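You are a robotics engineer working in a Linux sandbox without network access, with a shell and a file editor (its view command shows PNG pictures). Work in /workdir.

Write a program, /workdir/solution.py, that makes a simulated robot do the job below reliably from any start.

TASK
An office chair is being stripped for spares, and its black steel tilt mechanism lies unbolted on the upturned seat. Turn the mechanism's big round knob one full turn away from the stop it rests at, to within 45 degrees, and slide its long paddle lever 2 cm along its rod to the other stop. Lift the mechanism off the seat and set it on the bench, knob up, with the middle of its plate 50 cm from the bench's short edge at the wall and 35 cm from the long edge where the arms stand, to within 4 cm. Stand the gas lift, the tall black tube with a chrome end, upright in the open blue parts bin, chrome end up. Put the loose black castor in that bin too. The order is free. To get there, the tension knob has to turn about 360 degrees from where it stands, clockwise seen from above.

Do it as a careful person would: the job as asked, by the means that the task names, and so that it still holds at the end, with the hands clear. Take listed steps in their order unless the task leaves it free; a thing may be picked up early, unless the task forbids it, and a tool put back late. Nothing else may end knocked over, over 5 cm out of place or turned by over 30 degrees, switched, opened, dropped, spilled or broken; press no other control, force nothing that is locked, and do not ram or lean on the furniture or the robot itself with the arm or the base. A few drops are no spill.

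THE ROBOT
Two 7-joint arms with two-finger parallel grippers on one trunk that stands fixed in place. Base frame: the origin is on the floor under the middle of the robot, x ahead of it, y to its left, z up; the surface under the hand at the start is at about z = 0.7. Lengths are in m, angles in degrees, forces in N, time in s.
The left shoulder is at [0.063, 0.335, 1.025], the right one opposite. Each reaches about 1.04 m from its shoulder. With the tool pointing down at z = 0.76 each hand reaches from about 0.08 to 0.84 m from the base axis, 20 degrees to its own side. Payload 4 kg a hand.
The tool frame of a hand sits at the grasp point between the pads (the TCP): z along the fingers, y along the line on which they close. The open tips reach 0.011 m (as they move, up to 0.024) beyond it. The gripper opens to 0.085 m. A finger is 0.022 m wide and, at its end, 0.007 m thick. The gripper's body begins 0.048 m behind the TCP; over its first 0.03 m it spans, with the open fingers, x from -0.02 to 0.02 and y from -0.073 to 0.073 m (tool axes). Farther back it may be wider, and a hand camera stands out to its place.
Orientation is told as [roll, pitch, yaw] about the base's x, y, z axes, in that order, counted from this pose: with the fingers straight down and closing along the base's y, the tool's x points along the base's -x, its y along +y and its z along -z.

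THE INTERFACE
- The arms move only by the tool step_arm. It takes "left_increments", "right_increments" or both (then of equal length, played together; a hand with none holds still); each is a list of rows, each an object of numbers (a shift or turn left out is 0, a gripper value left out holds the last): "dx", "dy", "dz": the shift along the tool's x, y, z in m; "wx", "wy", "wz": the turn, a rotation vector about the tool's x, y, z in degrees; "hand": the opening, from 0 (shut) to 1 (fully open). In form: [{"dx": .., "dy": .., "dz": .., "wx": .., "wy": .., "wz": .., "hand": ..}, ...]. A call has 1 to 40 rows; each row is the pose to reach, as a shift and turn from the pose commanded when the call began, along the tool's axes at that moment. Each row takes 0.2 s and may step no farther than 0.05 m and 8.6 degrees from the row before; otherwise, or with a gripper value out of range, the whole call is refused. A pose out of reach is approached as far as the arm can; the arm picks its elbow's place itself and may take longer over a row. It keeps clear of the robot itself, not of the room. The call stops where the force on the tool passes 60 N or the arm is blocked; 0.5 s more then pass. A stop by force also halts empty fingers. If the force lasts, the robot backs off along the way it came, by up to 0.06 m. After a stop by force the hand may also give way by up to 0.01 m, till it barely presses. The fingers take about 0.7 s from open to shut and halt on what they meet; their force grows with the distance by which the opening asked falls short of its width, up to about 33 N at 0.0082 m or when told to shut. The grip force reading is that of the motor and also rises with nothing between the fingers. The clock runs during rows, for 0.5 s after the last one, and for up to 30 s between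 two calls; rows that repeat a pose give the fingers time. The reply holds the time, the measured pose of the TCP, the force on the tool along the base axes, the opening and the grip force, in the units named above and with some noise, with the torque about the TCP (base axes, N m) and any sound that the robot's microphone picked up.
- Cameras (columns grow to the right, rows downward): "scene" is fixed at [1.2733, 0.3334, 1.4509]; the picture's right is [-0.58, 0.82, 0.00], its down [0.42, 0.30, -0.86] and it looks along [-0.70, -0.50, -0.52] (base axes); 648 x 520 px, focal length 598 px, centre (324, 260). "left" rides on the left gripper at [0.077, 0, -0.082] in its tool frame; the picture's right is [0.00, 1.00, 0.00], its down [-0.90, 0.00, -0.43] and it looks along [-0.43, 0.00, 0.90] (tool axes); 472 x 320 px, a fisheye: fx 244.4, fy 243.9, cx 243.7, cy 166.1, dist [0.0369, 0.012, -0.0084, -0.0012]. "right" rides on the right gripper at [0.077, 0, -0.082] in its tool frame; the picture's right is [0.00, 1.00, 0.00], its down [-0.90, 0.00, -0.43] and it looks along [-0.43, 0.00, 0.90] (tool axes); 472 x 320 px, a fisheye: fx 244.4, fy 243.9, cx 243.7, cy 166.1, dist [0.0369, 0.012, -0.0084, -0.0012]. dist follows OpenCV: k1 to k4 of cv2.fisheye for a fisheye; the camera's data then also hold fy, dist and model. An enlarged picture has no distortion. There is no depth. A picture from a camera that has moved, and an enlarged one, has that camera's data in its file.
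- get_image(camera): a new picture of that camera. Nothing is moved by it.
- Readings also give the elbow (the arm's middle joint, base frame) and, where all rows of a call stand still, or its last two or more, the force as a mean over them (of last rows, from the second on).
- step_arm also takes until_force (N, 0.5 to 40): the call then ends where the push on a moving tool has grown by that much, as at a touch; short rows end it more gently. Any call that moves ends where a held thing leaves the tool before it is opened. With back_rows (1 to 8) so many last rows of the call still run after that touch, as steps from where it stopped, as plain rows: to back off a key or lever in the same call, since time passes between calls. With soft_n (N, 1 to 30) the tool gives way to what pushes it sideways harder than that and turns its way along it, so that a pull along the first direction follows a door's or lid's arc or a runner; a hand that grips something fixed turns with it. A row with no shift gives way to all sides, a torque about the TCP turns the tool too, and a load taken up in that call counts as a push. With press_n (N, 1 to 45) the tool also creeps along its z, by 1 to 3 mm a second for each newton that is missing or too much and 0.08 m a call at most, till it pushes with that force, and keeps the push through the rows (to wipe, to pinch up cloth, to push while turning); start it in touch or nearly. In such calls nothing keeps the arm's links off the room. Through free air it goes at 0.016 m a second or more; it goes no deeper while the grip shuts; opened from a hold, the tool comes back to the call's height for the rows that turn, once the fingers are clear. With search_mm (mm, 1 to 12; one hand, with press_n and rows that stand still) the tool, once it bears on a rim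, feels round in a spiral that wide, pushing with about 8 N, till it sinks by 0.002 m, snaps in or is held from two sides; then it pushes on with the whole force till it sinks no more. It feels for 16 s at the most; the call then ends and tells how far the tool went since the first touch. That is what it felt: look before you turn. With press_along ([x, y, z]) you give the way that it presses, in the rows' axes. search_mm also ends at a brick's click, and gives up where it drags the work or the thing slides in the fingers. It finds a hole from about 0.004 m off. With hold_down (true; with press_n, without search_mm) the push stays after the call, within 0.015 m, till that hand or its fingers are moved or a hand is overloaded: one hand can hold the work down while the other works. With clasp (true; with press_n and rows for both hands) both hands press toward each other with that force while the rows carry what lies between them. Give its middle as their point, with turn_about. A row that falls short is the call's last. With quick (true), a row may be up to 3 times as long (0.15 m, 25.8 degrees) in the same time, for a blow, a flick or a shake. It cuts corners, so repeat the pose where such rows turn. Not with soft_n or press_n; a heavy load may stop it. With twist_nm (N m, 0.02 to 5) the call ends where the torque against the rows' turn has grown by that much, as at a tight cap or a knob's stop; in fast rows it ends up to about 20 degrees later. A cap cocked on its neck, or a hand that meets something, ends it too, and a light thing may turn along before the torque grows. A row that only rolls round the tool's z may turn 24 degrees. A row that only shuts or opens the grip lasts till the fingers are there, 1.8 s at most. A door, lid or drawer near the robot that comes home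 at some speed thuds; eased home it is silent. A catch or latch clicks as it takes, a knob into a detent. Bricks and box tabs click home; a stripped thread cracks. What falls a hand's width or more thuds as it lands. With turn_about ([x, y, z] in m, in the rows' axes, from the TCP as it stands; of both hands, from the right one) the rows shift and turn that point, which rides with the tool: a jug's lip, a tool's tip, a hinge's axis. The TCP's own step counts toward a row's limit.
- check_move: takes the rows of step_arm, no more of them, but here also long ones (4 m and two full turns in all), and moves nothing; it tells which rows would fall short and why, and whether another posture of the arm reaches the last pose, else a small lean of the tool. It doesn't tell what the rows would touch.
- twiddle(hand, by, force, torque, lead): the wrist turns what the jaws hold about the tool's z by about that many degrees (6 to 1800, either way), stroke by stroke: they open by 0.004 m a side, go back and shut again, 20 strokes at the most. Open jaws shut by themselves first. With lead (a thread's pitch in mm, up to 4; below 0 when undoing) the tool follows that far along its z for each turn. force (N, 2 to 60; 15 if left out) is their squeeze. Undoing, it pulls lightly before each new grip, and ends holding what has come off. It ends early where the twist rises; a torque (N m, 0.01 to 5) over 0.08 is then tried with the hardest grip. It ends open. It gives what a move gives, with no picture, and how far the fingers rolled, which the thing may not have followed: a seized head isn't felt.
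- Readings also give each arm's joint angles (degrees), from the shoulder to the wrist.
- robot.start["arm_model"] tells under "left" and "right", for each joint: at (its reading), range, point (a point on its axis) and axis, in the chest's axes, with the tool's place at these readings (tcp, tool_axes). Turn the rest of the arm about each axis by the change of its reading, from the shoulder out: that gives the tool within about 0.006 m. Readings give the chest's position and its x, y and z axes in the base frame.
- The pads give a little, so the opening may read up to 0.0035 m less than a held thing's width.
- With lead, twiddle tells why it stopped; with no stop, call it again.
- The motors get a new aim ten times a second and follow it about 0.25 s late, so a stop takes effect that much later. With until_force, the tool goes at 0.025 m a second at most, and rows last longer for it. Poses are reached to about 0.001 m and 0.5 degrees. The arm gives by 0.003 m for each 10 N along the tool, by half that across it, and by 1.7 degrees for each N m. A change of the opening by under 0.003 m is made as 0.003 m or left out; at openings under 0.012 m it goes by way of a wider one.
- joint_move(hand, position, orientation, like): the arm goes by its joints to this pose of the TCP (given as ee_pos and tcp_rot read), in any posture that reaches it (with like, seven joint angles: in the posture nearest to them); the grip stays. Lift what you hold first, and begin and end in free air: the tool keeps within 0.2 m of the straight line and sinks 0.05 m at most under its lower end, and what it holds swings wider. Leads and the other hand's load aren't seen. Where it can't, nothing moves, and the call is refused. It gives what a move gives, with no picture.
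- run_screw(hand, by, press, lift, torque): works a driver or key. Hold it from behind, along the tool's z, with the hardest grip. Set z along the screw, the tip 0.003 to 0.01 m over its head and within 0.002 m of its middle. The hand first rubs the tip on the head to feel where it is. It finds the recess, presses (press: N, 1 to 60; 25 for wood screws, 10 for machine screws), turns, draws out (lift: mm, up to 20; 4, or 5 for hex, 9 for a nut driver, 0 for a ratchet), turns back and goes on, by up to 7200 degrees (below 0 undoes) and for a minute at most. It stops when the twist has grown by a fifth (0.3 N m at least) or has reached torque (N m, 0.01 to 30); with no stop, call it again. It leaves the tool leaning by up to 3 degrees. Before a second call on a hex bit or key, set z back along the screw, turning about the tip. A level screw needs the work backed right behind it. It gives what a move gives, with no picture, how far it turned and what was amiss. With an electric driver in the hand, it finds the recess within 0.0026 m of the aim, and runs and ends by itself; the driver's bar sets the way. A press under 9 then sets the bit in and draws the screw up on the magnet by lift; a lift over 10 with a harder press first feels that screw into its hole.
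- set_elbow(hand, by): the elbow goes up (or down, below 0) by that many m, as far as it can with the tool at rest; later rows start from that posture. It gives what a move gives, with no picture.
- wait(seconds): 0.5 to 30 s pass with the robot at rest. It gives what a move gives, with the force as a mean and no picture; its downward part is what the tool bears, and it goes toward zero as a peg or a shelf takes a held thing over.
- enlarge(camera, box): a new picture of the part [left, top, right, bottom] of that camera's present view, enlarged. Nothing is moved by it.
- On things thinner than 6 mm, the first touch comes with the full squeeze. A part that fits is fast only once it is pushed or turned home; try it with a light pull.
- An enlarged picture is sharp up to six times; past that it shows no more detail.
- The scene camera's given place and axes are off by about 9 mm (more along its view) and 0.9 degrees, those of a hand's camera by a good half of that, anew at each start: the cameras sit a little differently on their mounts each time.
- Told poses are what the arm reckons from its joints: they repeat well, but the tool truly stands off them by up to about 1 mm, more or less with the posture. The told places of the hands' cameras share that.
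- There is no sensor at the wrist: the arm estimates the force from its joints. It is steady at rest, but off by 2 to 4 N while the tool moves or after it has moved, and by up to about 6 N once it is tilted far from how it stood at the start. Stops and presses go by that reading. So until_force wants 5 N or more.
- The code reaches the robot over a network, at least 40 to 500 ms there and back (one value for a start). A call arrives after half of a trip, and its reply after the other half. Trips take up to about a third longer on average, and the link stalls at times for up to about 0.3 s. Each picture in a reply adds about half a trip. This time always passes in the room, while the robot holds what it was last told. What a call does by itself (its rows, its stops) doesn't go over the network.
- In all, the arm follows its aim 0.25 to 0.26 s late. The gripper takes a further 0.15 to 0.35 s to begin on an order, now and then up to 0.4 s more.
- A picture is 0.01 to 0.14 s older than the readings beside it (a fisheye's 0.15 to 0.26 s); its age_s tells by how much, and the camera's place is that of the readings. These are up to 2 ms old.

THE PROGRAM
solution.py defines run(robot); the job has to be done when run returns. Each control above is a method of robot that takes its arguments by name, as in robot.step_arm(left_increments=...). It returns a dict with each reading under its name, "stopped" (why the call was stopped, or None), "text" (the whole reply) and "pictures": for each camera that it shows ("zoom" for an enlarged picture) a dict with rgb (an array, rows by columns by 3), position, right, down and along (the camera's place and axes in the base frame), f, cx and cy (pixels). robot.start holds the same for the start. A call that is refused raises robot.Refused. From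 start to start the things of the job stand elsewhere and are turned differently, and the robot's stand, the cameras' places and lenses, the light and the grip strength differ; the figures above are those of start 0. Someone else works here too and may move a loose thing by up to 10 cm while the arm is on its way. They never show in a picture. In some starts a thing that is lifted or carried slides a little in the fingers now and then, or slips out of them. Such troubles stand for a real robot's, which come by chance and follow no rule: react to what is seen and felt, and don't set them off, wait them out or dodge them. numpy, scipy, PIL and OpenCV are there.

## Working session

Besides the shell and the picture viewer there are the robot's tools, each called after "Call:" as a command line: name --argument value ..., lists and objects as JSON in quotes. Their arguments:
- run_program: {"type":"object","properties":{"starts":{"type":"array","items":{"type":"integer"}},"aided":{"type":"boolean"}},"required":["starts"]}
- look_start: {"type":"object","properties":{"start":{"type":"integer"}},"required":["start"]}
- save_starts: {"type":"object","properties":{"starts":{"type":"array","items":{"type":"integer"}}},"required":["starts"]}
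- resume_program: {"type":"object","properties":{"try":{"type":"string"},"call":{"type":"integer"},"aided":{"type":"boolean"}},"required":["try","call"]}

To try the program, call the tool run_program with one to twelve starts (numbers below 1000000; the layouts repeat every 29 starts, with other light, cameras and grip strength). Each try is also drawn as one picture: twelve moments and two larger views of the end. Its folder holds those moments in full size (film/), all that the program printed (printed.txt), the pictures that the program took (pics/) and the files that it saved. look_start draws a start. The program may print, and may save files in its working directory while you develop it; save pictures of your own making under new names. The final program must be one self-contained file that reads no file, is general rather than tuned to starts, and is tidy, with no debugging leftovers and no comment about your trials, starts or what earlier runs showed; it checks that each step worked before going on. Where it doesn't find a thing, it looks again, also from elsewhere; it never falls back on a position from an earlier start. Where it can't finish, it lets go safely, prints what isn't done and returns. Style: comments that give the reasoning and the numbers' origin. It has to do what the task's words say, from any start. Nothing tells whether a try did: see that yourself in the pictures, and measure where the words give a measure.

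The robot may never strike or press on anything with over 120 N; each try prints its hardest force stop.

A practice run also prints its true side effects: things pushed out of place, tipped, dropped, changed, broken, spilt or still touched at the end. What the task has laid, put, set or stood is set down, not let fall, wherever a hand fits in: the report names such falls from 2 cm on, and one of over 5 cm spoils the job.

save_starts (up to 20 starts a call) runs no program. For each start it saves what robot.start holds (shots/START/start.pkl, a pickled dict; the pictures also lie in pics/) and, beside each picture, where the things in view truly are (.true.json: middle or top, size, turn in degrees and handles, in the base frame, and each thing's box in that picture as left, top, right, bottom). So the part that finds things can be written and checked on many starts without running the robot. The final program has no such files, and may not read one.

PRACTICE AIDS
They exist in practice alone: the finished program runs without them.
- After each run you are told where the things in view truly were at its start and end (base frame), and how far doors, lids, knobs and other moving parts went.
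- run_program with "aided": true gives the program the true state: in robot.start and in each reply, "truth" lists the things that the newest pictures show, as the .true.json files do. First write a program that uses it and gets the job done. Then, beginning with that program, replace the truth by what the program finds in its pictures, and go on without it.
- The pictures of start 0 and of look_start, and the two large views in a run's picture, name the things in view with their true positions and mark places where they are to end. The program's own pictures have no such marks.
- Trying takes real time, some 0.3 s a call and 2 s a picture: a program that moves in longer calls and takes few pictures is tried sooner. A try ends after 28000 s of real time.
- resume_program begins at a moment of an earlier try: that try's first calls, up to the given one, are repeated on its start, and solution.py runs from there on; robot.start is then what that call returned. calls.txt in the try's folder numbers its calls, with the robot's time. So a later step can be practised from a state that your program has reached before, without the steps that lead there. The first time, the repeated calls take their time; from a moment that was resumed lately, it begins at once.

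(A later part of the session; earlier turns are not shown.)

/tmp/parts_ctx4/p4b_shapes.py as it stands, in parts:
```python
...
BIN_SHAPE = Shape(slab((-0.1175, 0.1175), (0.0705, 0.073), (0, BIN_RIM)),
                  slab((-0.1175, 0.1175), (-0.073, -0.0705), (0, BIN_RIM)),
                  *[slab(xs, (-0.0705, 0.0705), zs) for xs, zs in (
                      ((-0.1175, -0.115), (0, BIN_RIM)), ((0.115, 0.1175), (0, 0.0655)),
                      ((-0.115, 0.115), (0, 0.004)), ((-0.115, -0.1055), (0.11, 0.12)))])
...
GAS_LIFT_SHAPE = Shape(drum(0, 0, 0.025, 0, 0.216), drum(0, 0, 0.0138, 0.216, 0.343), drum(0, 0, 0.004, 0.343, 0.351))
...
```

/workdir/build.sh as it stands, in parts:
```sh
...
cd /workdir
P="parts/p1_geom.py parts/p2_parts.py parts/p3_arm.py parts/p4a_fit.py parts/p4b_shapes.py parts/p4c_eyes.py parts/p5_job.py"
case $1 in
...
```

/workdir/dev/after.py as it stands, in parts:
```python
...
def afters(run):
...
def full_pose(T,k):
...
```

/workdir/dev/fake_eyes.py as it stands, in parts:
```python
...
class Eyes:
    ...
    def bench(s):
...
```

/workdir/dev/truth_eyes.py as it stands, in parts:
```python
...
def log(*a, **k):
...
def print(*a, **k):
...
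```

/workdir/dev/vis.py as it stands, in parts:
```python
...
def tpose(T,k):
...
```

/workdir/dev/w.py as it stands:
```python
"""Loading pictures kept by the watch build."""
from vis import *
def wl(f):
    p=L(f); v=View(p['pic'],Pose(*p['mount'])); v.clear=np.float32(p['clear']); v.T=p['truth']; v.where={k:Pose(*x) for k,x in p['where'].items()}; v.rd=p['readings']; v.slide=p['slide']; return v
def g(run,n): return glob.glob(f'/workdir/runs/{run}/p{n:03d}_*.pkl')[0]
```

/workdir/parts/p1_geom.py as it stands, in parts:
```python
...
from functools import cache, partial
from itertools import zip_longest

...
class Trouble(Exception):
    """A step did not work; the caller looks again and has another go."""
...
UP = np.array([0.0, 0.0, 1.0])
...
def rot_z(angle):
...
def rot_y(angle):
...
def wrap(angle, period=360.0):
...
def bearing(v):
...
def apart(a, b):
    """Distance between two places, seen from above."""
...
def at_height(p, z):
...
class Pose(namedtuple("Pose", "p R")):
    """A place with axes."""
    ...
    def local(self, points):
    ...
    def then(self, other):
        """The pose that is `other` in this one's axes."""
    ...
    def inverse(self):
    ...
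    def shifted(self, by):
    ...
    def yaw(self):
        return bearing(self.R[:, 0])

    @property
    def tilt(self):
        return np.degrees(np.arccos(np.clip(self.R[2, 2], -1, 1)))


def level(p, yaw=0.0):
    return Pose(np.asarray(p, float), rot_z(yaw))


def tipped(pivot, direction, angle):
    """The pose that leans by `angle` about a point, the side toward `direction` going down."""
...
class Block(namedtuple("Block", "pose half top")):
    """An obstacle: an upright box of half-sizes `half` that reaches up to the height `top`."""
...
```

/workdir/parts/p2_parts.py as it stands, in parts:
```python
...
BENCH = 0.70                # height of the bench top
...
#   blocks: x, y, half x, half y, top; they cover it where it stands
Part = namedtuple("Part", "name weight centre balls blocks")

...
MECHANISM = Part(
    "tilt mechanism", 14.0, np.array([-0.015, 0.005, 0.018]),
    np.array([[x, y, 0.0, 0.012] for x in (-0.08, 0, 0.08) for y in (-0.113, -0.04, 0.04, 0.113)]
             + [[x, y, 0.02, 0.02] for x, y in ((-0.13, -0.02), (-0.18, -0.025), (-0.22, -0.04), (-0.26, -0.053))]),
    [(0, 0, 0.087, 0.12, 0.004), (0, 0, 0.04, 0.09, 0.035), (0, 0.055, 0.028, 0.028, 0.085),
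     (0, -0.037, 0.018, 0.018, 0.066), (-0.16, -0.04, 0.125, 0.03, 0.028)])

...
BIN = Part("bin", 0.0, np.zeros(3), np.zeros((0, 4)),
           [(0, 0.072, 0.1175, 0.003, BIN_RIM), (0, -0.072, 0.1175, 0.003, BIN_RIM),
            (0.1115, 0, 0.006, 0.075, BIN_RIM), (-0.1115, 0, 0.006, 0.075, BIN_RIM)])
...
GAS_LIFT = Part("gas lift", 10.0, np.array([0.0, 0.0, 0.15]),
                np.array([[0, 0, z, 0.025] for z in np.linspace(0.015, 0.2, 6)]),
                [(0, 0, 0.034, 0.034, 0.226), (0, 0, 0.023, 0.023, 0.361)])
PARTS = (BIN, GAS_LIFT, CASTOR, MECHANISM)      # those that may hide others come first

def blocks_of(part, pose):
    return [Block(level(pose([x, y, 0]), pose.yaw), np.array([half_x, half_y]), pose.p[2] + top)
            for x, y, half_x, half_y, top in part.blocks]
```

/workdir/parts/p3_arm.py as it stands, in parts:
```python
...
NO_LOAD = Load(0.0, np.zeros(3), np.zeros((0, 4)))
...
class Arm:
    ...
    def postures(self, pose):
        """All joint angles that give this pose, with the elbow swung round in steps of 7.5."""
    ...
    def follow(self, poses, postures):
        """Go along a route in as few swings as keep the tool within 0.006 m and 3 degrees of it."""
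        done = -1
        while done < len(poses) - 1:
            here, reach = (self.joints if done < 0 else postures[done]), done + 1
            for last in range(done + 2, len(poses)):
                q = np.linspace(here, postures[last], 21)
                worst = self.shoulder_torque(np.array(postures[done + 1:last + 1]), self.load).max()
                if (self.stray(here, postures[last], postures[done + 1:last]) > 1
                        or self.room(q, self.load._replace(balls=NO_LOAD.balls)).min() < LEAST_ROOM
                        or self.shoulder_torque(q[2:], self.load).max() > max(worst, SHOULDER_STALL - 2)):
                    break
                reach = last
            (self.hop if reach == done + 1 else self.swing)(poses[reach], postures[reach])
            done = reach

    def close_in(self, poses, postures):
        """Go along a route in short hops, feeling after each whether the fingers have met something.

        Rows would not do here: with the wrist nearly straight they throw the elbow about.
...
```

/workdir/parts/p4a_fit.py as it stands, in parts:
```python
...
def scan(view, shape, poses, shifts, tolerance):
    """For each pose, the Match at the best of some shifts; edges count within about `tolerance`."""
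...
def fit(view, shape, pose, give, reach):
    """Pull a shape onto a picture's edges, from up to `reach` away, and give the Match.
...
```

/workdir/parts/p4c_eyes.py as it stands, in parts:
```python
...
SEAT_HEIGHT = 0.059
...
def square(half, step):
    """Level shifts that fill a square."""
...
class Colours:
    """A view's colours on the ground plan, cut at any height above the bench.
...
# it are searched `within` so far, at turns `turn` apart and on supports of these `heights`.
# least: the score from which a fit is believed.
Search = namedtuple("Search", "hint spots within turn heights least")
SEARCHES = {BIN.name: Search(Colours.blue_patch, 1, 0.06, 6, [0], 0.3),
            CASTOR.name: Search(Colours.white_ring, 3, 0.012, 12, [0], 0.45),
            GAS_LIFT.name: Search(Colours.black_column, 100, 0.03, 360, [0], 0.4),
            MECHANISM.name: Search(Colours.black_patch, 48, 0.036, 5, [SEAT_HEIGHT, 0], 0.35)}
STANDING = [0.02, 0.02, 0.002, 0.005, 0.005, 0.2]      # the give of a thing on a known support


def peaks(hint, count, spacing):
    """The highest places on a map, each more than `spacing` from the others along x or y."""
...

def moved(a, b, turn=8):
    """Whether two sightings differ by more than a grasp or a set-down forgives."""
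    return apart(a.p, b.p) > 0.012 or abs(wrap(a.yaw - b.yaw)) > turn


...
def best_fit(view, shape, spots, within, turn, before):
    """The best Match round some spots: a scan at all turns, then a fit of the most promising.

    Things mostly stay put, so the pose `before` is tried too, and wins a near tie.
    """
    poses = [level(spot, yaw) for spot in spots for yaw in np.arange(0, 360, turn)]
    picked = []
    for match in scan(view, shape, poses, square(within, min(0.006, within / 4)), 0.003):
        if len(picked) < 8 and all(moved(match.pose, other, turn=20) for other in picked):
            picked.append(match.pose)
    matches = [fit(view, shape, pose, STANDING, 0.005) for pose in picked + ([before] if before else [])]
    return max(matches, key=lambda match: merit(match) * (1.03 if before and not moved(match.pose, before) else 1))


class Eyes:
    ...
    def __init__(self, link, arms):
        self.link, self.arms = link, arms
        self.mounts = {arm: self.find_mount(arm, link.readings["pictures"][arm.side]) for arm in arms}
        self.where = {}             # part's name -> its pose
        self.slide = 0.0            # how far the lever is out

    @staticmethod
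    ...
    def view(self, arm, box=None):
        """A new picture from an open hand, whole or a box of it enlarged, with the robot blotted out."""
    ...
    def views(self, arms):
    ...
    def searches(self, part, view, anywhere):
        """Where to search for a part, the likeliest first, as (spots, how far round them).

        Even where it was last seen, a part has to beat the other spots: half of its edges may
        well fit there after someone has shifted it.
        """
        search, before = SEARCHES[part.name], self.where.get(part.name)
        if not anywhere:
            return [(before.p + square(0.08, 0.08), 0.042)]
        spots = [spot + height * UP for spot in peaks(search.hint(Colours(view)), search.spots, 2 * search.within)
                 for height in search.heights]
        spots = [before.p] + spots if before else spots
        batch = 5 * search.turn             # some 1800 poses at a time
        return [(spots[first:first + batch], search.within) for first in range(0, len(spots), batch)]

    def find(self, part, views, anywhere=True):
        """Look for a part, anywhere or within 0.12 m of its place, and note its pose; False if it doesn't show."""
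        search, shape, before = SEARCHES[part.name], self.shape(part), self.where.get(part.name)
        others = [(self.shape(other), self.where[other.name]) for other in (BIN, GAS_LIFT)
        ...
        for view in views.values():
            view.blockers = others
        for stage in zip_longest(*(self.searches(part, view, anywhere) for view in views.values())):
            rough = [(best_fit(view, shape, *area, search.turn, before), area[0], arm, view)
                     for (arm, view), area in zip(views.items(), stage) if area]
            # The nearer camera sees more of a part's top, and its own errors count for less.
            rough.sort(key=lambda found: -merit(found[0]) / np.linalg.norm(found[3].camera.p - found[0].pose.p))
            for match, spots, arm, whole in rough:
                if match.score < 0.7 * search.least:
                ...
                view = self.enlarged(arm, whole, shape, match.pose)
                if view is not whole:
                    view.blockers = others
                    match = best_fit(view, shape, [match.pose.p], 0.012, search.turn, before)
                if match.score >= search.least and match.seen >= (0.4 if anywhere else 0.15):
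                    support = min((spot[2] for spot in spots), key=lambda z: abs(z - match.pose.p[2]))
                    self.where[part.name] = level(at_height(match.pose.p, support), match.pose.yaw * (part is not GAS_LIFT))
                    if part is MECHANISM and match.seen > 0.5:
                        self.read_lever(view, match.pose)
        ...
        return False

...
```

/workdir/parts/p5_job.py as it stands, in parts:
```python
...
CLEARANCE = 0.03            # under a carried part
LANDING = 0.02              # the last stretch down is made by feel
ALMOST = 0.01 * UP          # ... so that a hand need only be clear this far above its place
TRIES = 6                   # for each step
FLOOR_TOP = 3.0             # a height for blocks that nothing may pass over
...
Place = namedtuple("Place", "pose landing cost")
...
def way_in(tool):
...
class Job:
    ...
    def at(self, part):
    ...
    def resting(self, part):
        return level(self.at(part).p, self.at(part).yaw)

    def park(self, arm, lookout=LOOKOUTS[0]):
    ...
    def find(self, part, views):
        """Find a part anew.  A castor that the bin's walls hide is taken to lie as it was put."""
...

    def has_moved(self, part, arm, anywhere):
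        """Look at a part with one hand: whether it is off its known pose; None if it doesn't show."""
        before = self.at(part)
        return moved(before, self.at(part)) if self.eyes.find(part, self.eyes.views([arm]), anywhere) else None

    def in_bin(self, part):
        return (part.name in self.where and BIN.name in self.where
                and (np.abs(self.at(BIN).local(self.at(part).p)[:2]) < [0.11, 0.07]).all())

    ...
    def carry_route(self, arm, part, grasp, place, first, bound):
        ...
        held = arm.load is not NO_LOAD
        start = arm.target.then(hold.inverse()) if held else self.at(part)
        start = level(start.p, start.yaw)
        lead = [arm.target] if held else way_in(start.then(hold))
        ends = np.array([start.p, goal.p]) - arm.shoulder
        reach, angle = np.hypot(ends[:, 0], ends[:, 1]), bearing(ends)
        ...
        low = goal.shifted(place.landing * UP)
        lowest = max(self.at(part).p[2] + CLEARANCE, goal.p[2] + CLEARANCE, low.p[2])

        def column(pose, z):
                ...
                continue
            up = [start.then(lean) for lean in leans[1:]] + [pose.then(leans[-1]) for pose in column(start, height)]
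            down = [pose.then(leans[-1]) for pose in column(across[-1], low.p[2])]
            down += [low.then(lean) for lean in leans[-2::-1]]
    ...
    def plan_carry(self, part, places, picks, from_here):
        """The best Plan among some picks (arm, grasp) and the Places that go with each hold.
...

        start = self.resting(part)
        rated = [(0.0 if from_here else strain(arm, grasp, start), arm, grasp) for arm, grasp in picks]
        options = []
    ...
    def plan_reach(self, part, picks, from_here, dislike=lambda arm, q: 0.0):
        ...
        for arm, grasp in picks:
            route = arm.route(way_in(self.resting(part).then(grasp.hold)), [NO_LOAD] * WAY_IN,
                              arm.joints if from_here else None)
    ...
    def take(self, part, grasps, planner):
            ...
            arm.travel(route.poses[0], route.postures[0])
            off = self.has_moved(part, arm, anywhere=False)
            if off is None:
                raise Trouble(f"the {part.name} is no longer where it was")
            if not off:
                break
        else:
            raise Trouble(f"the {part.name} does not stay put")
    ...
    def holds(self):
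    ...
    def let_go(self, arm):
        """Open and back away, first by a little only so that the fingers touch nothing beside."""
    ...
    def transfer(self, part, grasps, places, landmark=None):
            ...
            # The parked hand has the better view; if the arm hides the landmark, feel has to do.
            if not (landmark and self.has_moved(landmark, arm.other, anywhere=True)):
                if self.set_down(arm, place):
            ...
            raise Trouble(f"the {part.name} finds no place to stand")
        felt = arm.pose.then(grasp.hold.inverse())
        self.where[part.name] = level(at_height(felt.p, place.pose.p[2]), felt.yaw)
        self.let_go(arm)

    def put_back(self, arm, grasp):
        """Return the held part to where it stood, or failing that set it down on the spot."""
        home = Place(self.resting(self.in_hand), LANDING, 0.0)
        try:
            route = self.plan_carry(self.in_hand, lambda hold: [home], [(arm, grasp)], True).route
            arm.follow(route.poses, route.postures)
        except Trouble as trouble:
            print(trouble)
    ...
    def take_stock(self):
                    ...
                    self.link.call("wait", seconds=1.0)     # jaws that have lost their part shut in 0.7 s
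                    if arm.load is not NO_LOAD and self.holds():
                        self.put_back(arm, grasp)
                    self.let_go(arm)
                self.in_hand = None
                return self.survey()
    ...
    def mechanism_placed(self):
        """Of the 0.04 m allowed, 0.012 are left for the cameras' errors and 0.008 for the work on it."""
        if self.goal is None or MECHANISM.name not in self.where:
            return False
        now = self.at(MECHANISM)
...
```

```bash
cd /workdir && cat > /tmp/a.py <<'E'
import glob,re,numpy as np
from collections import defaultdict
D=defaultdict(list)
for f in sorted(glob.glob('/workdir/runs/01[3-9]*/log.txt')):
    w0=None; step='?'
    for l in open(f):
        if l.startswith('STEP'): step=l.split()[1]
        m=re.match(r'\s+\d+\s+\S+ (\w+) (\w) (\[.*?\]) (\[.*?\]) F.* w (\S+) (\S+)',l)
        if not m: continue
        w,F=float(m[5]),float(m[6])
        if F>15 and w>0.015:
            if w0 is None: w0=w; lo=w
            lo=min(lo,w)
        elif w0 is not None: D[step].append((round((lo-w0)*1e4)/10,f[14:25],w0)); w0=None
for k,v in D.items(): print(k,len(v),sorted(v)[:7], 'w0 range',min(x[2] for x in v),max(x[2] for x in v))
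E
./py /tmp/a.py
```

```text
bin_castor 44 [(0.0, '013_start10', 0.0599), (0.0, '013_start13', 0.0621), (0.0, '013_start15', 0.06), (0.0, '013_start2/', 0.06), (0.0, '013_start24', 0.0619), (0.0, '013_start7/', 0.06), (0.0, '013_start8/', 0.06)] w0 range 0.0598 0.0621
move_mechanism 65 [(-0.5, '013_start10', 0.0568), (-0.5, '013_start13', 0.0568), (-0.5, '013_start13', 0.0568), (-0.5, '013_start8/', 0.0568), (-0.5, '013_start9/', 0.0568), (-0.5, '014_start30', 0.0569), (-0.5, '015_start42', 0.0569)] w0 range 0.0563 0.0574
slide_lever 33 [(-0.9, '013_start24', 0.0356), (-0.9, '013_start9/', 0.036), (-0.8, '015_start43', 0.0356), (-0.6, '013_start7/', 0.0357), (-0.6, '015_start46', 0.0357), (-0.6, '016_start52', 0.0353), (-0.5, '016_start54', 0.0357)] w0 range 0.0351 0.036
turn_knob 68 [(-0.5, '013_start24', 0.0568), (-0.5, '013_start9/', 0.0568), (-0.5, '014_start30', 0.0569), (-0.5, '014_start30', 0.0569), (-0.5, '016_start54', 0.0573), (-0.4, '013_start15', 0.0566), (-0.4, '013_start2/', 0.0568)] w0 range 0.0563 0.0573
bin_gas_lift 50 [(-2.1, '018_start66', 0.026), (-1.6, '016_start56', 0.0264), (-0.5, '015_start40', 0.0265), (-0.5, '016_start55', 0.0264), (-0.5, '016_start62', 0.0264), (-0.4, '016_start53', 0.0265), (-0.4, '016_start57', 0.0264)] w0 range 0.0258 0.0265
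```

```bash
cd /workdir && rm -rf /tmp/parts_ctx6a && cp -r parts /tmp/parts_ctx6a && python3 - <<'E'
def edit(p,*pairs):
    s=open(p).read()
    for a,b in pairs:
        assert s.count(a)==1,(p,a,s.count(a))
        s=s.replace(a,b)
    open(p,'w').write(s)
edit('parts/p1_geom.py',
('''        return bearing(self.R[:, 0])
''','''        return wrap(bearing(self.R[:, 1]) - 90)
'''),
('''        return np.degrees(np.arccos(np.clip(self.R[2, 2], -1, 1)))
''','''        return np.degrees(np.arccos(np.clip(self.R[2, 2], -1, 1)))

    @property
    def is_level(self):
        return self.tilt < 1
'''),
('from itertools import zip_longest','from itertools import product, zip_longest'))
edit('parts/p2_parts.py',
('''Part = namedtuple("Part", "name weight centre balls blocks")''',
'''#   pivot:  fallen aslant, it is righted about the point of its base this far downhill
Part = namedtuple("Part", "name weight centre balls blocks pivot", defaults=(0.0,))'''),
('''(-0.16, -0.04, 0.125, 0.03, 0.028)])''','''(-0.16, -0.04, 0.125, 0.03, 0.028)],
    pivot=-0.125)'''),
('''(0, 0, 0.023, 0.023, 0.361)])''','''(0, 0, 0.023, 0.023, 0.361)], pivot=0.025)'''),
('''def blocks_of(part, pose):
    return [Block(level(pose([x, y, 0]), pose.yaw), np.array([half_x, half_y]), pose.p[2] + top)
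            for x, y, half_x, half_y, top in part.blocks]
''','''def blocks_of(part, pose):
    frame, blocks = level([0, 0, 0], pose.yaw), []
    for x, y, half_x, half_y, top in part.blocks:
        corners = frame.local(pose(list(product((x - half_x, x + half_x), (y - half_y, y + half_y), (0, top)))))
        low, high = corners.min(0), corners.max(0)
        blocks.append(Block(frame.then(level((low + high) / 2)), (high - low)[:2] / 2, high[2]))
    return blocks


def righting(part, pose):
    """Poses, some 7 degrees apart, from a part's own to a level one.

    The gas lift is raised on its foot; the mechanism is raised by its low edge, since its high
    one lies on something.
    """
    if pose.is_level:
        return [pose]
    direction = bearing(pose.R[:, 2])
    pivot = pose.p + part.pivot * (rot_z(direction) @ rot_y(pose.tilt))[:, 0]
    return [tipped(pivot, direction, -angle).then(pose) for angle in np.linspace(0, pose.tilt, int(pose.tilt / 7) + 2)]
'''))
edit('parts/p3_arm.py',
('''        done = -1
        while done''','''        done, width = -1, self.opening
        while done'''),
('''(poses[reach], postures[reach])
            done = reach
''','''(poses[reach], postures[reach])
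            # Pads give some 0.002 m more when only their edges still hold a part.
            if self.opening < width - 0.001:
                raise Trouble(f"what the {self.side} hand holds is sliding out")
            done = reach
'''))
edit('parts/p4c_eyes.py',
('''# least: the score from which a fit is believed.
Search = namedtuple("Search", "hint spots within turn heights least")''',
'''# least: the score from which a fit is believed.  tilts: how it may lean after a fall.
Search = namedtuple("Search", "hint spots within turn heights least tilts", defaults=((),))'''),
('''100, 0.03, 360, [0], 0.4),''','''100, 0.03, 360, [0], 0.4, np.linspace(13, 90, 12)),'''),
('''[SEAT_HEIGHT, 0], 0.35)}''','''[SEAT_HEIGHT, 0], 0.35, [17])}'''),
('''STANDING = [0.02, 0.02, 0.002, 0.005, 0.005, 0.2]      # the give of a thing on a known support
''','''STANDING = [0.02, 0.02, 0.002, 0.005, 0.005, 0.2]      # the give of a thing on a known support
FALLEN = [0.02, 0.02, 0.003, 0.1, 0.1, 0.1]
'''),
('''def moved(a, b, turn=8):
    """Whether two sightings differ by more than a grasp or a set-down forgives."""
    return apart(a.p, b.p) > 0.012 or abs(wrap(a.yaw - b.yaw)) > turn
''','''def moved(a, b, shift=0.012, turn=8):
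    """Whether two sightings differ by more than a grasp or a set-down forgives."""
    return apart(a.p, b.p) > shift or np.trace(a.R.T @ b.R) < 1 + 2 * np.cos(np.radians(turn))


def settled(part, pose):
    """A fitted pose without the fit's noise.  Leaning under 7 degrees, a part would right itself."""
    if pose.tilt < 7:
        support = min(BENCH + np.array(SEARCHES[part.name].heights), key=lambda z: abs(z - pose.p[2]))
        return level(at_height(pose.p, support), pose.yaw * (part is not GAS_LIFT))
    # The gas lift is round: its x is taken to point the way that it leans.
    return Pose(pose.p, rot_z(bearing(pose.R[:, 2])) @ rot_y(min(pose.tilt, 90))) if part is GAS_LIFT else pose


def fallen_poses(part, spot):
    """How a part may have come to rest over a spot: level, or leaning with one edge on the bench."""
    search = SEARCHES[part.name]
    poses = [level(at_height(spot, BENCH + height)) for height in search.heights]
    for tilt in search.tilts:
        rise = abs(part.pivot) * np.sin(np.radians(tilt))
        directions = np.linspace(0, 360, int(np.sin(np.radians(tilt)) * 60), endpoint=False)     # 6 degrees apart
        poses += [Pose(at_height(spot, BENCH + rise), tipped(spot, direction, tilt).R) for direction in directions]
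    return poses
'''),
('''    poses = [level(spot, yaw) for spot in spots for yaw in np.arange(0, 360, turn)]
''','''    poses = [Pose(spot.p, rot_z(yaw) @ spot.R) for spot in spots for yaw in np.arange(0, 360, turn)]
'''),
('''"""The best Match round some spots: a scan''','''"""The best Match round some spots (poses): a scan'''),
('''    matches = [fit(view, shape, pose, STANDING, 0.005) for pose in picked + ([before] if before else [])]
''','''    matches = [fit(view, shape, pose, STANDING if pose.is_level else FALLEN, 0.005)
               for pose in picked + ([before] if before else [])]
'''),
('''        self.slide = 0.0            # how far the lever is out
''','''        self.dropped = set()        # names of the parts that may not stand level
        self.slide = 0.0            # how far the lever is out
'''),
('''            return [(before.p + square(0.08, 0.08), 0.042)]
        spots = [spot + height * UP for spot in peaks(search.hint(Colours(view)), search.spots, 2 * search.within)
                 for height in search.heights]
        spots = [before.p] + spots if before else spots
        batch = 5 * search.turn             # some 1800 poses at a time
        return [(spots[first:first + batch], search.within) for first in range(0, len(spots), batch)]
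''','''            return [([before.shifted(shift) for shift in square(0.08, 0.08)], 0.042)]
        spots = [level(spot + height * UP) for spot in peaks(search.hint(Colours(view)), search.spots, 2 * search.within)
                 for height in search.heights]
        spots = [before] + spots if before else spots
        batch = 5 * search.turn             # some 1800 poses at a time
        stages = [(spots[first:first + batch], search.within) for first in range(0, len(spots), batch)]
        return [(fallen_poses(part, before.p), 0.15)] + stages if before and part.name in self.dropped else stages
'''),
('''            rough = [(best_fit(view, shape, *area, search.turn, before), area[0], arm, view)
''','''            rough = [(best_fit(view, shape, *area, search.turn, before), arm, view)
'''),
('''found[3].camera.p''','''found[2].camera.p'''),
('''for match, spots, arm, whole in rough:''','''for match, arm, whole in rough:'''),
('''                if view is not whole:
                    view.blockers = others
                    match = best_fit(view, shape, [match.pose.p], 0.012, search.turn, before)
''','''                view.blockers = others
                match = best_fit(view, shape, [settled(part, match.pose)], 0.012, search.turn, before)
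'''),
('''                    support = min((spot[2] for spot in spots), key=lambda z: abs(z - match.pose.p[2]))
                    self.where[part.name] = level(at_height(match.pose.p, support), match.pose.yaw * (part is not GAS_LIFT))
''','''                    self.where[part.name] = settled(part, match.pose)
                    if self.where[part.name].is_level:
                        self.dropped.discard(part.name)
'''))
edit('parts/p5_job.py',
('''        return level(self.at(part).p, self.at(part).yaw)
''','''        return righting(part, self.at(part))[-1]
'''),
('''    def has_moved(self, part, arm, anywhere):
        """Look at a part with one hand: whether it is off its known pose; None if it doesn't show."""
        before = self.at(part)
        return moved(before, self.at(part)) if self.eyes.find(part, self.eyes.views([arm]), anywhere) else None

    def in_bin(self, part):
        return (part.name in self.where and BIN.name in self.where
''','''    def has_moved(self, part, arm):
        """Whether the parked hand sees a part elsewhere.  From afar it may seem 0.015 m off, so
        the known pose is kept unless it is 0.02 m."""
        before = self.at(part)
        self.eyes.find(part, self.eyes.views([arm]))
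        if not moved(before, self.at(part), shift=0.02):
            self.where[part.name] = before
        return self.at(part) is not before

    def stands(self, part):
        return part.name in self.where and self.at(part).is_level

    def in_bin(self, part):
        return (self.stands(part) and self.stands(BIN)
'''),
('''        start = arm.target.then(hold.inverse()) if held else self.at(part)
        start = level(start.p, start.yaw)
        lead = [arm.target] if held else way_in(start.then(hold))
''','''        if held:
            now = arm.target.then(hold.inverse())
            lead, raised, start = [arm.target], [], level(now.p, now.yaw)
        else:
            lead, raised, start = way_in(self.at(part).then(hold)), righting(part, self.at(part))[1:], self.resting(part)
'''),
('''max(self.at(part).p[2] + CLEARANCE,''','''max(self.resting(part).p[2] + CLEARANCE,'''),
('''            up = [start.then(lean) for lean in leans[1:]] + [pose.then(leans[-1]) for pose in column(start, height)]
''','''            up = raised + [start.then(lean) for lean in leans[1:]]
            up += [pose.then(leans[-1]) for pose in column(start, height)]
'''),
('''        start = self.resting(part)
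        rated''','''        start = self.at(part)
        rated'''),
('''way_in(self.resting(part).then(grasp.hold)), [NO_LOAD]''','''way_in(self.at(part).then(grasp.hold)), [NO_LOAD]'''),
('''            off = self.has_moved(part, arm, anywhere=False)
            if off is None:
                raise Trouble(f"the {part.name} is no longer where it was")
            if not off:
                break
''','''            before = self.at(part)
            if not self.eyes.find(part, self.eyes.views([arm]), anywhere=False):
                raise Trouble(f"the {part.name} is no longer where it was")
            if not moved(before, self.at(part)):
                break
'''),
('''self.has_moved(landmark, arm.other, anywhere=True)''','''self.has_moved(landmark, arm.other)'''),
('''        home = Place(self.resting(self.in_hand), LANDING, 0.0)
        try:
            route = self.plan_carry(self.in_hand, lambda hold: [home], [(arm, grasp)], True).route
''','''        home = Place(self.resting(self.in_hand), LANDING, 0.0)
        slid = grasp._replace(hold=grasp.hold.shifted(MOST_SLIDE * UP))
        try:
            route = self.plan_carry(self.in_hand, lambda hold: [home], [(arm, slid)], True).route
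'''),
('''TRIES = 6 ''','''MOST_SLIDE = 0.075          # a part that slides farther in the jaws is out of them
TRIES = 6 '''),
('''                    if arm.load is not NO_LOAD and self.holds():
                        self.put_back(arm, grasp)
                    self.let_go(arm)
''','''                    if arm.load is not NO_LOAD:
                        if self.holds():
                            self.put_back(arm, grasp)
                        self.note_release(arm, grasp, BENCH)
                        self.eyes.dropped.add(self.in_hand.name)
                    self.let_go(arm)
'''),
('''        felt = arm.pose.then(grasp.hold.inverse())
        self.where[part.name] = level(at_height(felt.p, place.pose.p[2]), felt.yaw)
        self.let_go(arm)
''','''        self.note_release(arm, grasp, place.pose.p[2])
        self.let_go(arm)

    def note_release(self, arm, grasp, support):
        felt = arm.pose.then(grasp.hold.inverse())
        self.where[self.in_hand.name] = level(at_height(felt.p, support), felt.yaw * (self.in_hand is not GAS_LIFT))
'''),
('''        if self.goal is None or MECHANISM.name not in self.where:
''','''        if self.goal is None or not self.stands(MECHANISM):
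'''))
E
cat > /tmp/a.py <<'E'
from after import *
class FakeEyes(Eyes):
    def __init__(s): s.where={}; s.dropped=set(); s.slide=0
    def enlarged(s,arm,view,shape,pose): return view
_bf=best_fit
def best_fit(view,shape,spots,*a):
    t0=time.time(); m=_bf(view,shape,spots,*a); out.append(f'[n{len(spots)} {m.score:.2f} seen {m.seen:.2f} t{m.pose.tilt:.0f} off {np.linalg.norm(m.pose.p-t.p)*1000:.0f} {time.time()-t0:.0f}s]'); return m
import after,w,vis
vis.best_fit=best_fit
rng=np.random.default_rng(0)
for n in map(int,sys.argv[1:]):
    A=afters(f'018_start{n}')
    for key,k in (('move_mechanism','til'),('bin_gas_lift','gas')):
        V,T=A[key]; t=full_pose(T,k); part=PARTS[k]; out=[]
        E=FakeEyes(); E.where={BIN.name:tpose(T,'bin'),part.name:level(at_height(t.p+rng.uniform(-.05,.05,3),BENCH),t.yaw*(k=='til')+10*(k=='til'))}; E.dropped={part.name}
        r=E.find(part,dict(zip('lr',V))); p=E.where[part.name]
        print(n,k,f't{t.tilt:.0f}',r,((p.p-t.p)*1000).round(),f't{p.tilt:.0f}',f'{np.degrees(np.arccos(min(1,p.R[:,2]@t.R[:,2]))):.0f}deg',' '.join(out),flush=True)
E
export OMP_NUM_THREADS=1; (./py /tmp/a.py 63 65 67 69 71 > /tmp/o1 2>&1 & ./py /tmp/a.py 66 72 68 70 64 > /tmp/o2 2>&1; wait); cat /tmp/o1 /tmp/o2
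```

```text
Still running in the background as job /tmp/bash_jobs.1000/4c0c2468f02f (pid 6006).
```

```bash
cat /tmp/o1 /tmp/o2
```

```text
63 til t18 True [-5.  4.  2.] t15 3deg [n19 0.43 seen 0.72 t16 off 6 57s] [n19 0.54 seen 0.36 t18 off 6 60s] [n1 0.45 seen 0.72 t15 off 6 0s]
63 gas t0 True [109.  34.  21.] t89 89deg [n511 0.60 seen 0.92 t0 off 15 22s] [n511 0.64 seen 0.82 t89 off 115 22s] [n1 0.61 seen 0.86 t89 off 116 0s]
65 til t18 True [-5.  4. -1.] t17 2deg [n19 0.46 seen 0.84 t17 off 7 54s] [n19 0.51 seen 0.46 t19 off 11 49s] [n1 0.43 seen 0.84 t17 off 7 0s]
65 gas t0 True [197. 163.  25.] t84 84deg [n511 0.49 seen 0.73 t90 off 37 20s] [n511 0.60 seen 0.92 t84 off 258 21s] [n1 0.59 seen 0.92 t84 off 257 0s]
67 til t17 True [-3. -0.  1.] t17 1deg [n19 0.50 seen 0.64 t16 off 8 53s] [n19 0.59 seen 0.57 t17 off 3 55s] [n1 0.60 seen 0.57 t17 off 3 0s]
67 gas t0 True [-140.  170.   20.] t75 75deg [n511 0.41 seen 1.00 t86 off 243 20s] [n511 0.54 seen 0.89 t76 off 215 20s] [n1 0.56 seen 0.88 t75 off 221 0s]
69 til t2 True [ 9. -1.  1.] t0 2deg [n19 0.32 seen 0.66 t17 off 186 49s] [n19 0.44 seen 0.63 t0 off 9 47s] [n1 0.42 seen 0.63 t0 off 9 0s]
66 til t2 True [-4.  0.  2.] t0 2deg [n19 0.29 seen 0.70 t16 off 172 57s] [n19 0.50 seen 0.57 t0 off 5 60s] [n1 0.48 seen 0.56 t0 off 4 0s]
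66 gas t90 True [-2. -1. -1.] t90 2deg [n511 0.48 seen 1.00 t33 off 148 22s] [n511 0.57 seen 0.94 t90 off 2 22s] [n1 0.58 seen 0.94 t90 off 3 0s]
72 til t2 True [ 7. -4.  2.] t0 2deg [n19 0.34 seen 0.65 t19 off 131 54s] [n19 0.45 seen 0.52 t0 off 8 50s] [n1 0.45 seen 0.52 t0 off 8 0s]
72 gas t15 True [10. -2. -3.] t15 1deg [n511 0.66 seen 0.98 t16 off 9 20s] [n511 0.54 seen 1.00 t89 off 182 20s] [n1 0.63 seen 0.98 t15 off 10 0s]
68 til t17 True [1. 0. 1.] t16 1deg [n19 0.51 seen 0.90 t16 off 2 52s] [n19 0.48 seen 0.46 t17 off 6 54s] [n1 0.52 seen 0.90 t16 off 1 0s]
68 gas t0 True [ 3.  3. -4.] t0 0deg [n511 0.66 seen 0.67 t0 off 15 21s] [n511 0.58 seen 0.93 t0 off 6 21s] [n1 0.58 seen 0.93 t0 off 6 0s]
70 til t15 True [-1. -5.  6.] t15 1deg [n19 0.46 seen 0.81 t15 off 10 59s] [n19 0.58 seen 0.63 t15 off 8 51s] [n1 0.58 seen 0.63 t15 off 7 0s]
```

```bash
cd /workdir && kill -- -$(cat /tmp/bash_jobs.1000/4c0c2468f02f/pid) 2>/dev/null; cat > /tmp/a.py <<'E'
from after import *
def picks(view,shape,spots,within,turn):
    poses=[Pose(s.p,rot_z(y)@s.R) for s in spots for y in np.arange(0,360,turn)]; picked=[]
    for m in scan(view,shape,poses,square(within,min(0.006,within/4)),0.003):
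        if len(picked)<8 and all(moved(m.pose,o,turn=20) for o in picked): picked.append(m.pose)
    return [fit(view,shape,p,STANDING if p.is_level else FALLEN,0.005) for p in picked]
rng=np.random.default_rng(0); R={}
for n in map(int,sys.argv[2:]):
    V,T=afters(f'018_start{n}')['bin_gas_lift']; t=full_pose(T,'gas'); part=GAS_LIFT; sh=GAS_LIFT_SHAPE
    for v in V: v.blockers=[(BIN_SHAPE,tpose(T,'bin'))]
    spot=at_height((t.p if n!=69 else np.array([.35,-.33,0]))+rng.uniform(-.05,.05,3),BENCH)
    C=[]
    for v in V:
        C+=picks(v,sh,[level(spot+s) for s in square(.12,.06)],0.03,360)+picks(v,sh,fallen_poses(part,spot)[1:],0.15,360)
    rows=[]
    for c in C:
        ms=[fit(v,sh,scan(v,sh,[c.pose],square(.012,.003),.003)[0].pose,STANDING,.005) for v in V]
        rows.append((sum((m.score-.3)*m.pieces for m in ms),c.pose.tilt,np.linalg.norm(c.pose([0,0,.15])-t([0,0,.15]))*1000,np.degrees(np.arccos(min(1,c.pose.R[:,2]@t.R[:,2]))),[(round(m.score,2),m.pieces) for m in ms]))
    rows.sort(key=lambda r:-r[0]); good=[r for r in rows if r[2]<25 and r[3]<8]; bad=[r for r in rows if not(r[2]<25 and r[3]<8)]
    f=lambda r:f'ev {r[0]:.0f} t{r[1]:.0f} off {r[2]:.0f} {r[3]:.0f}deg {[(float(a),int(b)) for a,b in r[4]]}'
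    print(n,f't{t.tilt:.0f}','GOOD',good and f(good[0]),'BAD',f(bad[0]),f(bad[1]),flush=True)
E
export OMP_NUM_THREADS=1; (./py /tmp/a.py x 63 65 67 69 71 > /tmp/o1 2>&1 & ./py /tmp/a.py x 66 72 68 70 64 > /tmp/o2 2>&1; wait); cat /tmp/o1 /tmp/o2
```

```text
63 t0 GOOD ev 112 t0 off 13 0deg [(0.61, 208), (0.6, 156)] BAD ev 78 t89 off 237 89deg [(0.53, 120), (0.62, 156)] ev 43 t84 off 231 84deg [(0.39, 130), (0.5, 154)]
65 t0 GOOD ev 85 t0 off 2 0deg [(0.78, 92), (0.48, 223)] BAD ev 15 t20 off 118 20deg [(0.16, 157), (0.6, 120)] ev 9 t0 off 71 0deg [(0.39, 141), (0.28, 222)]
67 t0 GOOD ev 74 t0 off 5 0deg [(0.56, 72), (0.57, 205)] BAD ev 63 t86 off 183 86deg [(0.42, 134), (0.59, 159)] ev 44 t77 off 165 77deg [(0.35, 190), (0.48, 193)]
69 t90 GOOD [] BAD ev -2 t90 off 849 174deg [(0.27, 224), (0.32, 166)] ev -8 t83 off 861 171deg [(0.24, 224), (0.33, 171)]
71 t0 GOOD ev 94 t0 off 6 0deg [(0.75, 82), (0.56, 224)] BAD ev 67 t0 off 27 0deg [(0.77, 82), (0.43, 224)] ev 39 t0 off 38 0deg [(0.8, 71), (0.32, 208)]
66 t90 GOOD ev 48 t90 off 6 2deg [(0.3, 122), (0.57, 179)] BAD ev 52 t83 off 32 7deg [(0.38, 103), (0.55, 180)] ev 32 t76 off 44 14deg [(0.35, 114), (0.45, 169)]
72 t15 GOOD ev 107 t12 off 17 3deg [(0.62, 210), (0.5, 191)] BAD ev -10 t46 off 70 35deg [(0.56, 168), (0.04, 206)] ev -15 t53 off 82 43deg [(0.52, 167), (0.05, 207)]
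68 t0 GOOD ev 110 t0 off 8 0deg [(0.68, 148), (0.56, 208)] BAD ev 81 t90 off 268 90deg [(0.43, 149), (0.65, 180)] ev 35 t11 off 27 11deg [(0.65, 157), (0.2, 200)]
70 t0 GOOD ev 102 t0 off 21 0deg [(0.63, 154), (0.55, 207)] BAD ev 38 t90 off 239 90deg [(0.21, 158), (0.61, 170)] ev 25 t76 off 215 76deg [(0.25, 165), (0.5, 167)]
64 t0 GOOD ev 85 t0 off 12 0deg [(0.72, 93), (0.51, 220)] BAD ev 29 t83 off 272 83deg [(0.32, 183), (0.44, 185)] ev 19 t90 off 227 90deg [(0.3, 162), (0.44, 141)]
```

```bash
cd /workdir && ls && wc -l parts/*.py && cat build.sh
```

```text
__pycache__
build.sh
dev
mont.py
parts
pics
pr.sh
py
runs
shots
showp.py
solution.py
sp.py
start0
tab.py
  148 parts/p1_geom.py
   65 parts/p2_parts.py
  350 parts/p3_arm.py
  184 parts/p4a_fit.py
   65 parts/p4b_shapes.py
  278 parts/p4c_eyes.py
  528 parts/p5_job.py
 1618 total
#!/bin/bash
cd /workdir
P="parts/p1_geom.py parts/p2_parts.py parts/p3_arm.py parts/p4a_fit.py parts/p4b_shapes.py parts/p4c_eyes.py parts/p5_job.py"
case $1 in
watch) cat $P dev/truth_eyes.py dev/watch.py > solution.py;;
drop) (cat $P dev/truth_eyes.py dev/watch.py; echo "DROP_PLAN = $2"; echo "ONLY_LOOK = $3"; cat dev/drop.py) > solution.py;;
final) cat $P > solution.py;;
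esac
python3 -m py_compile solution.py
```

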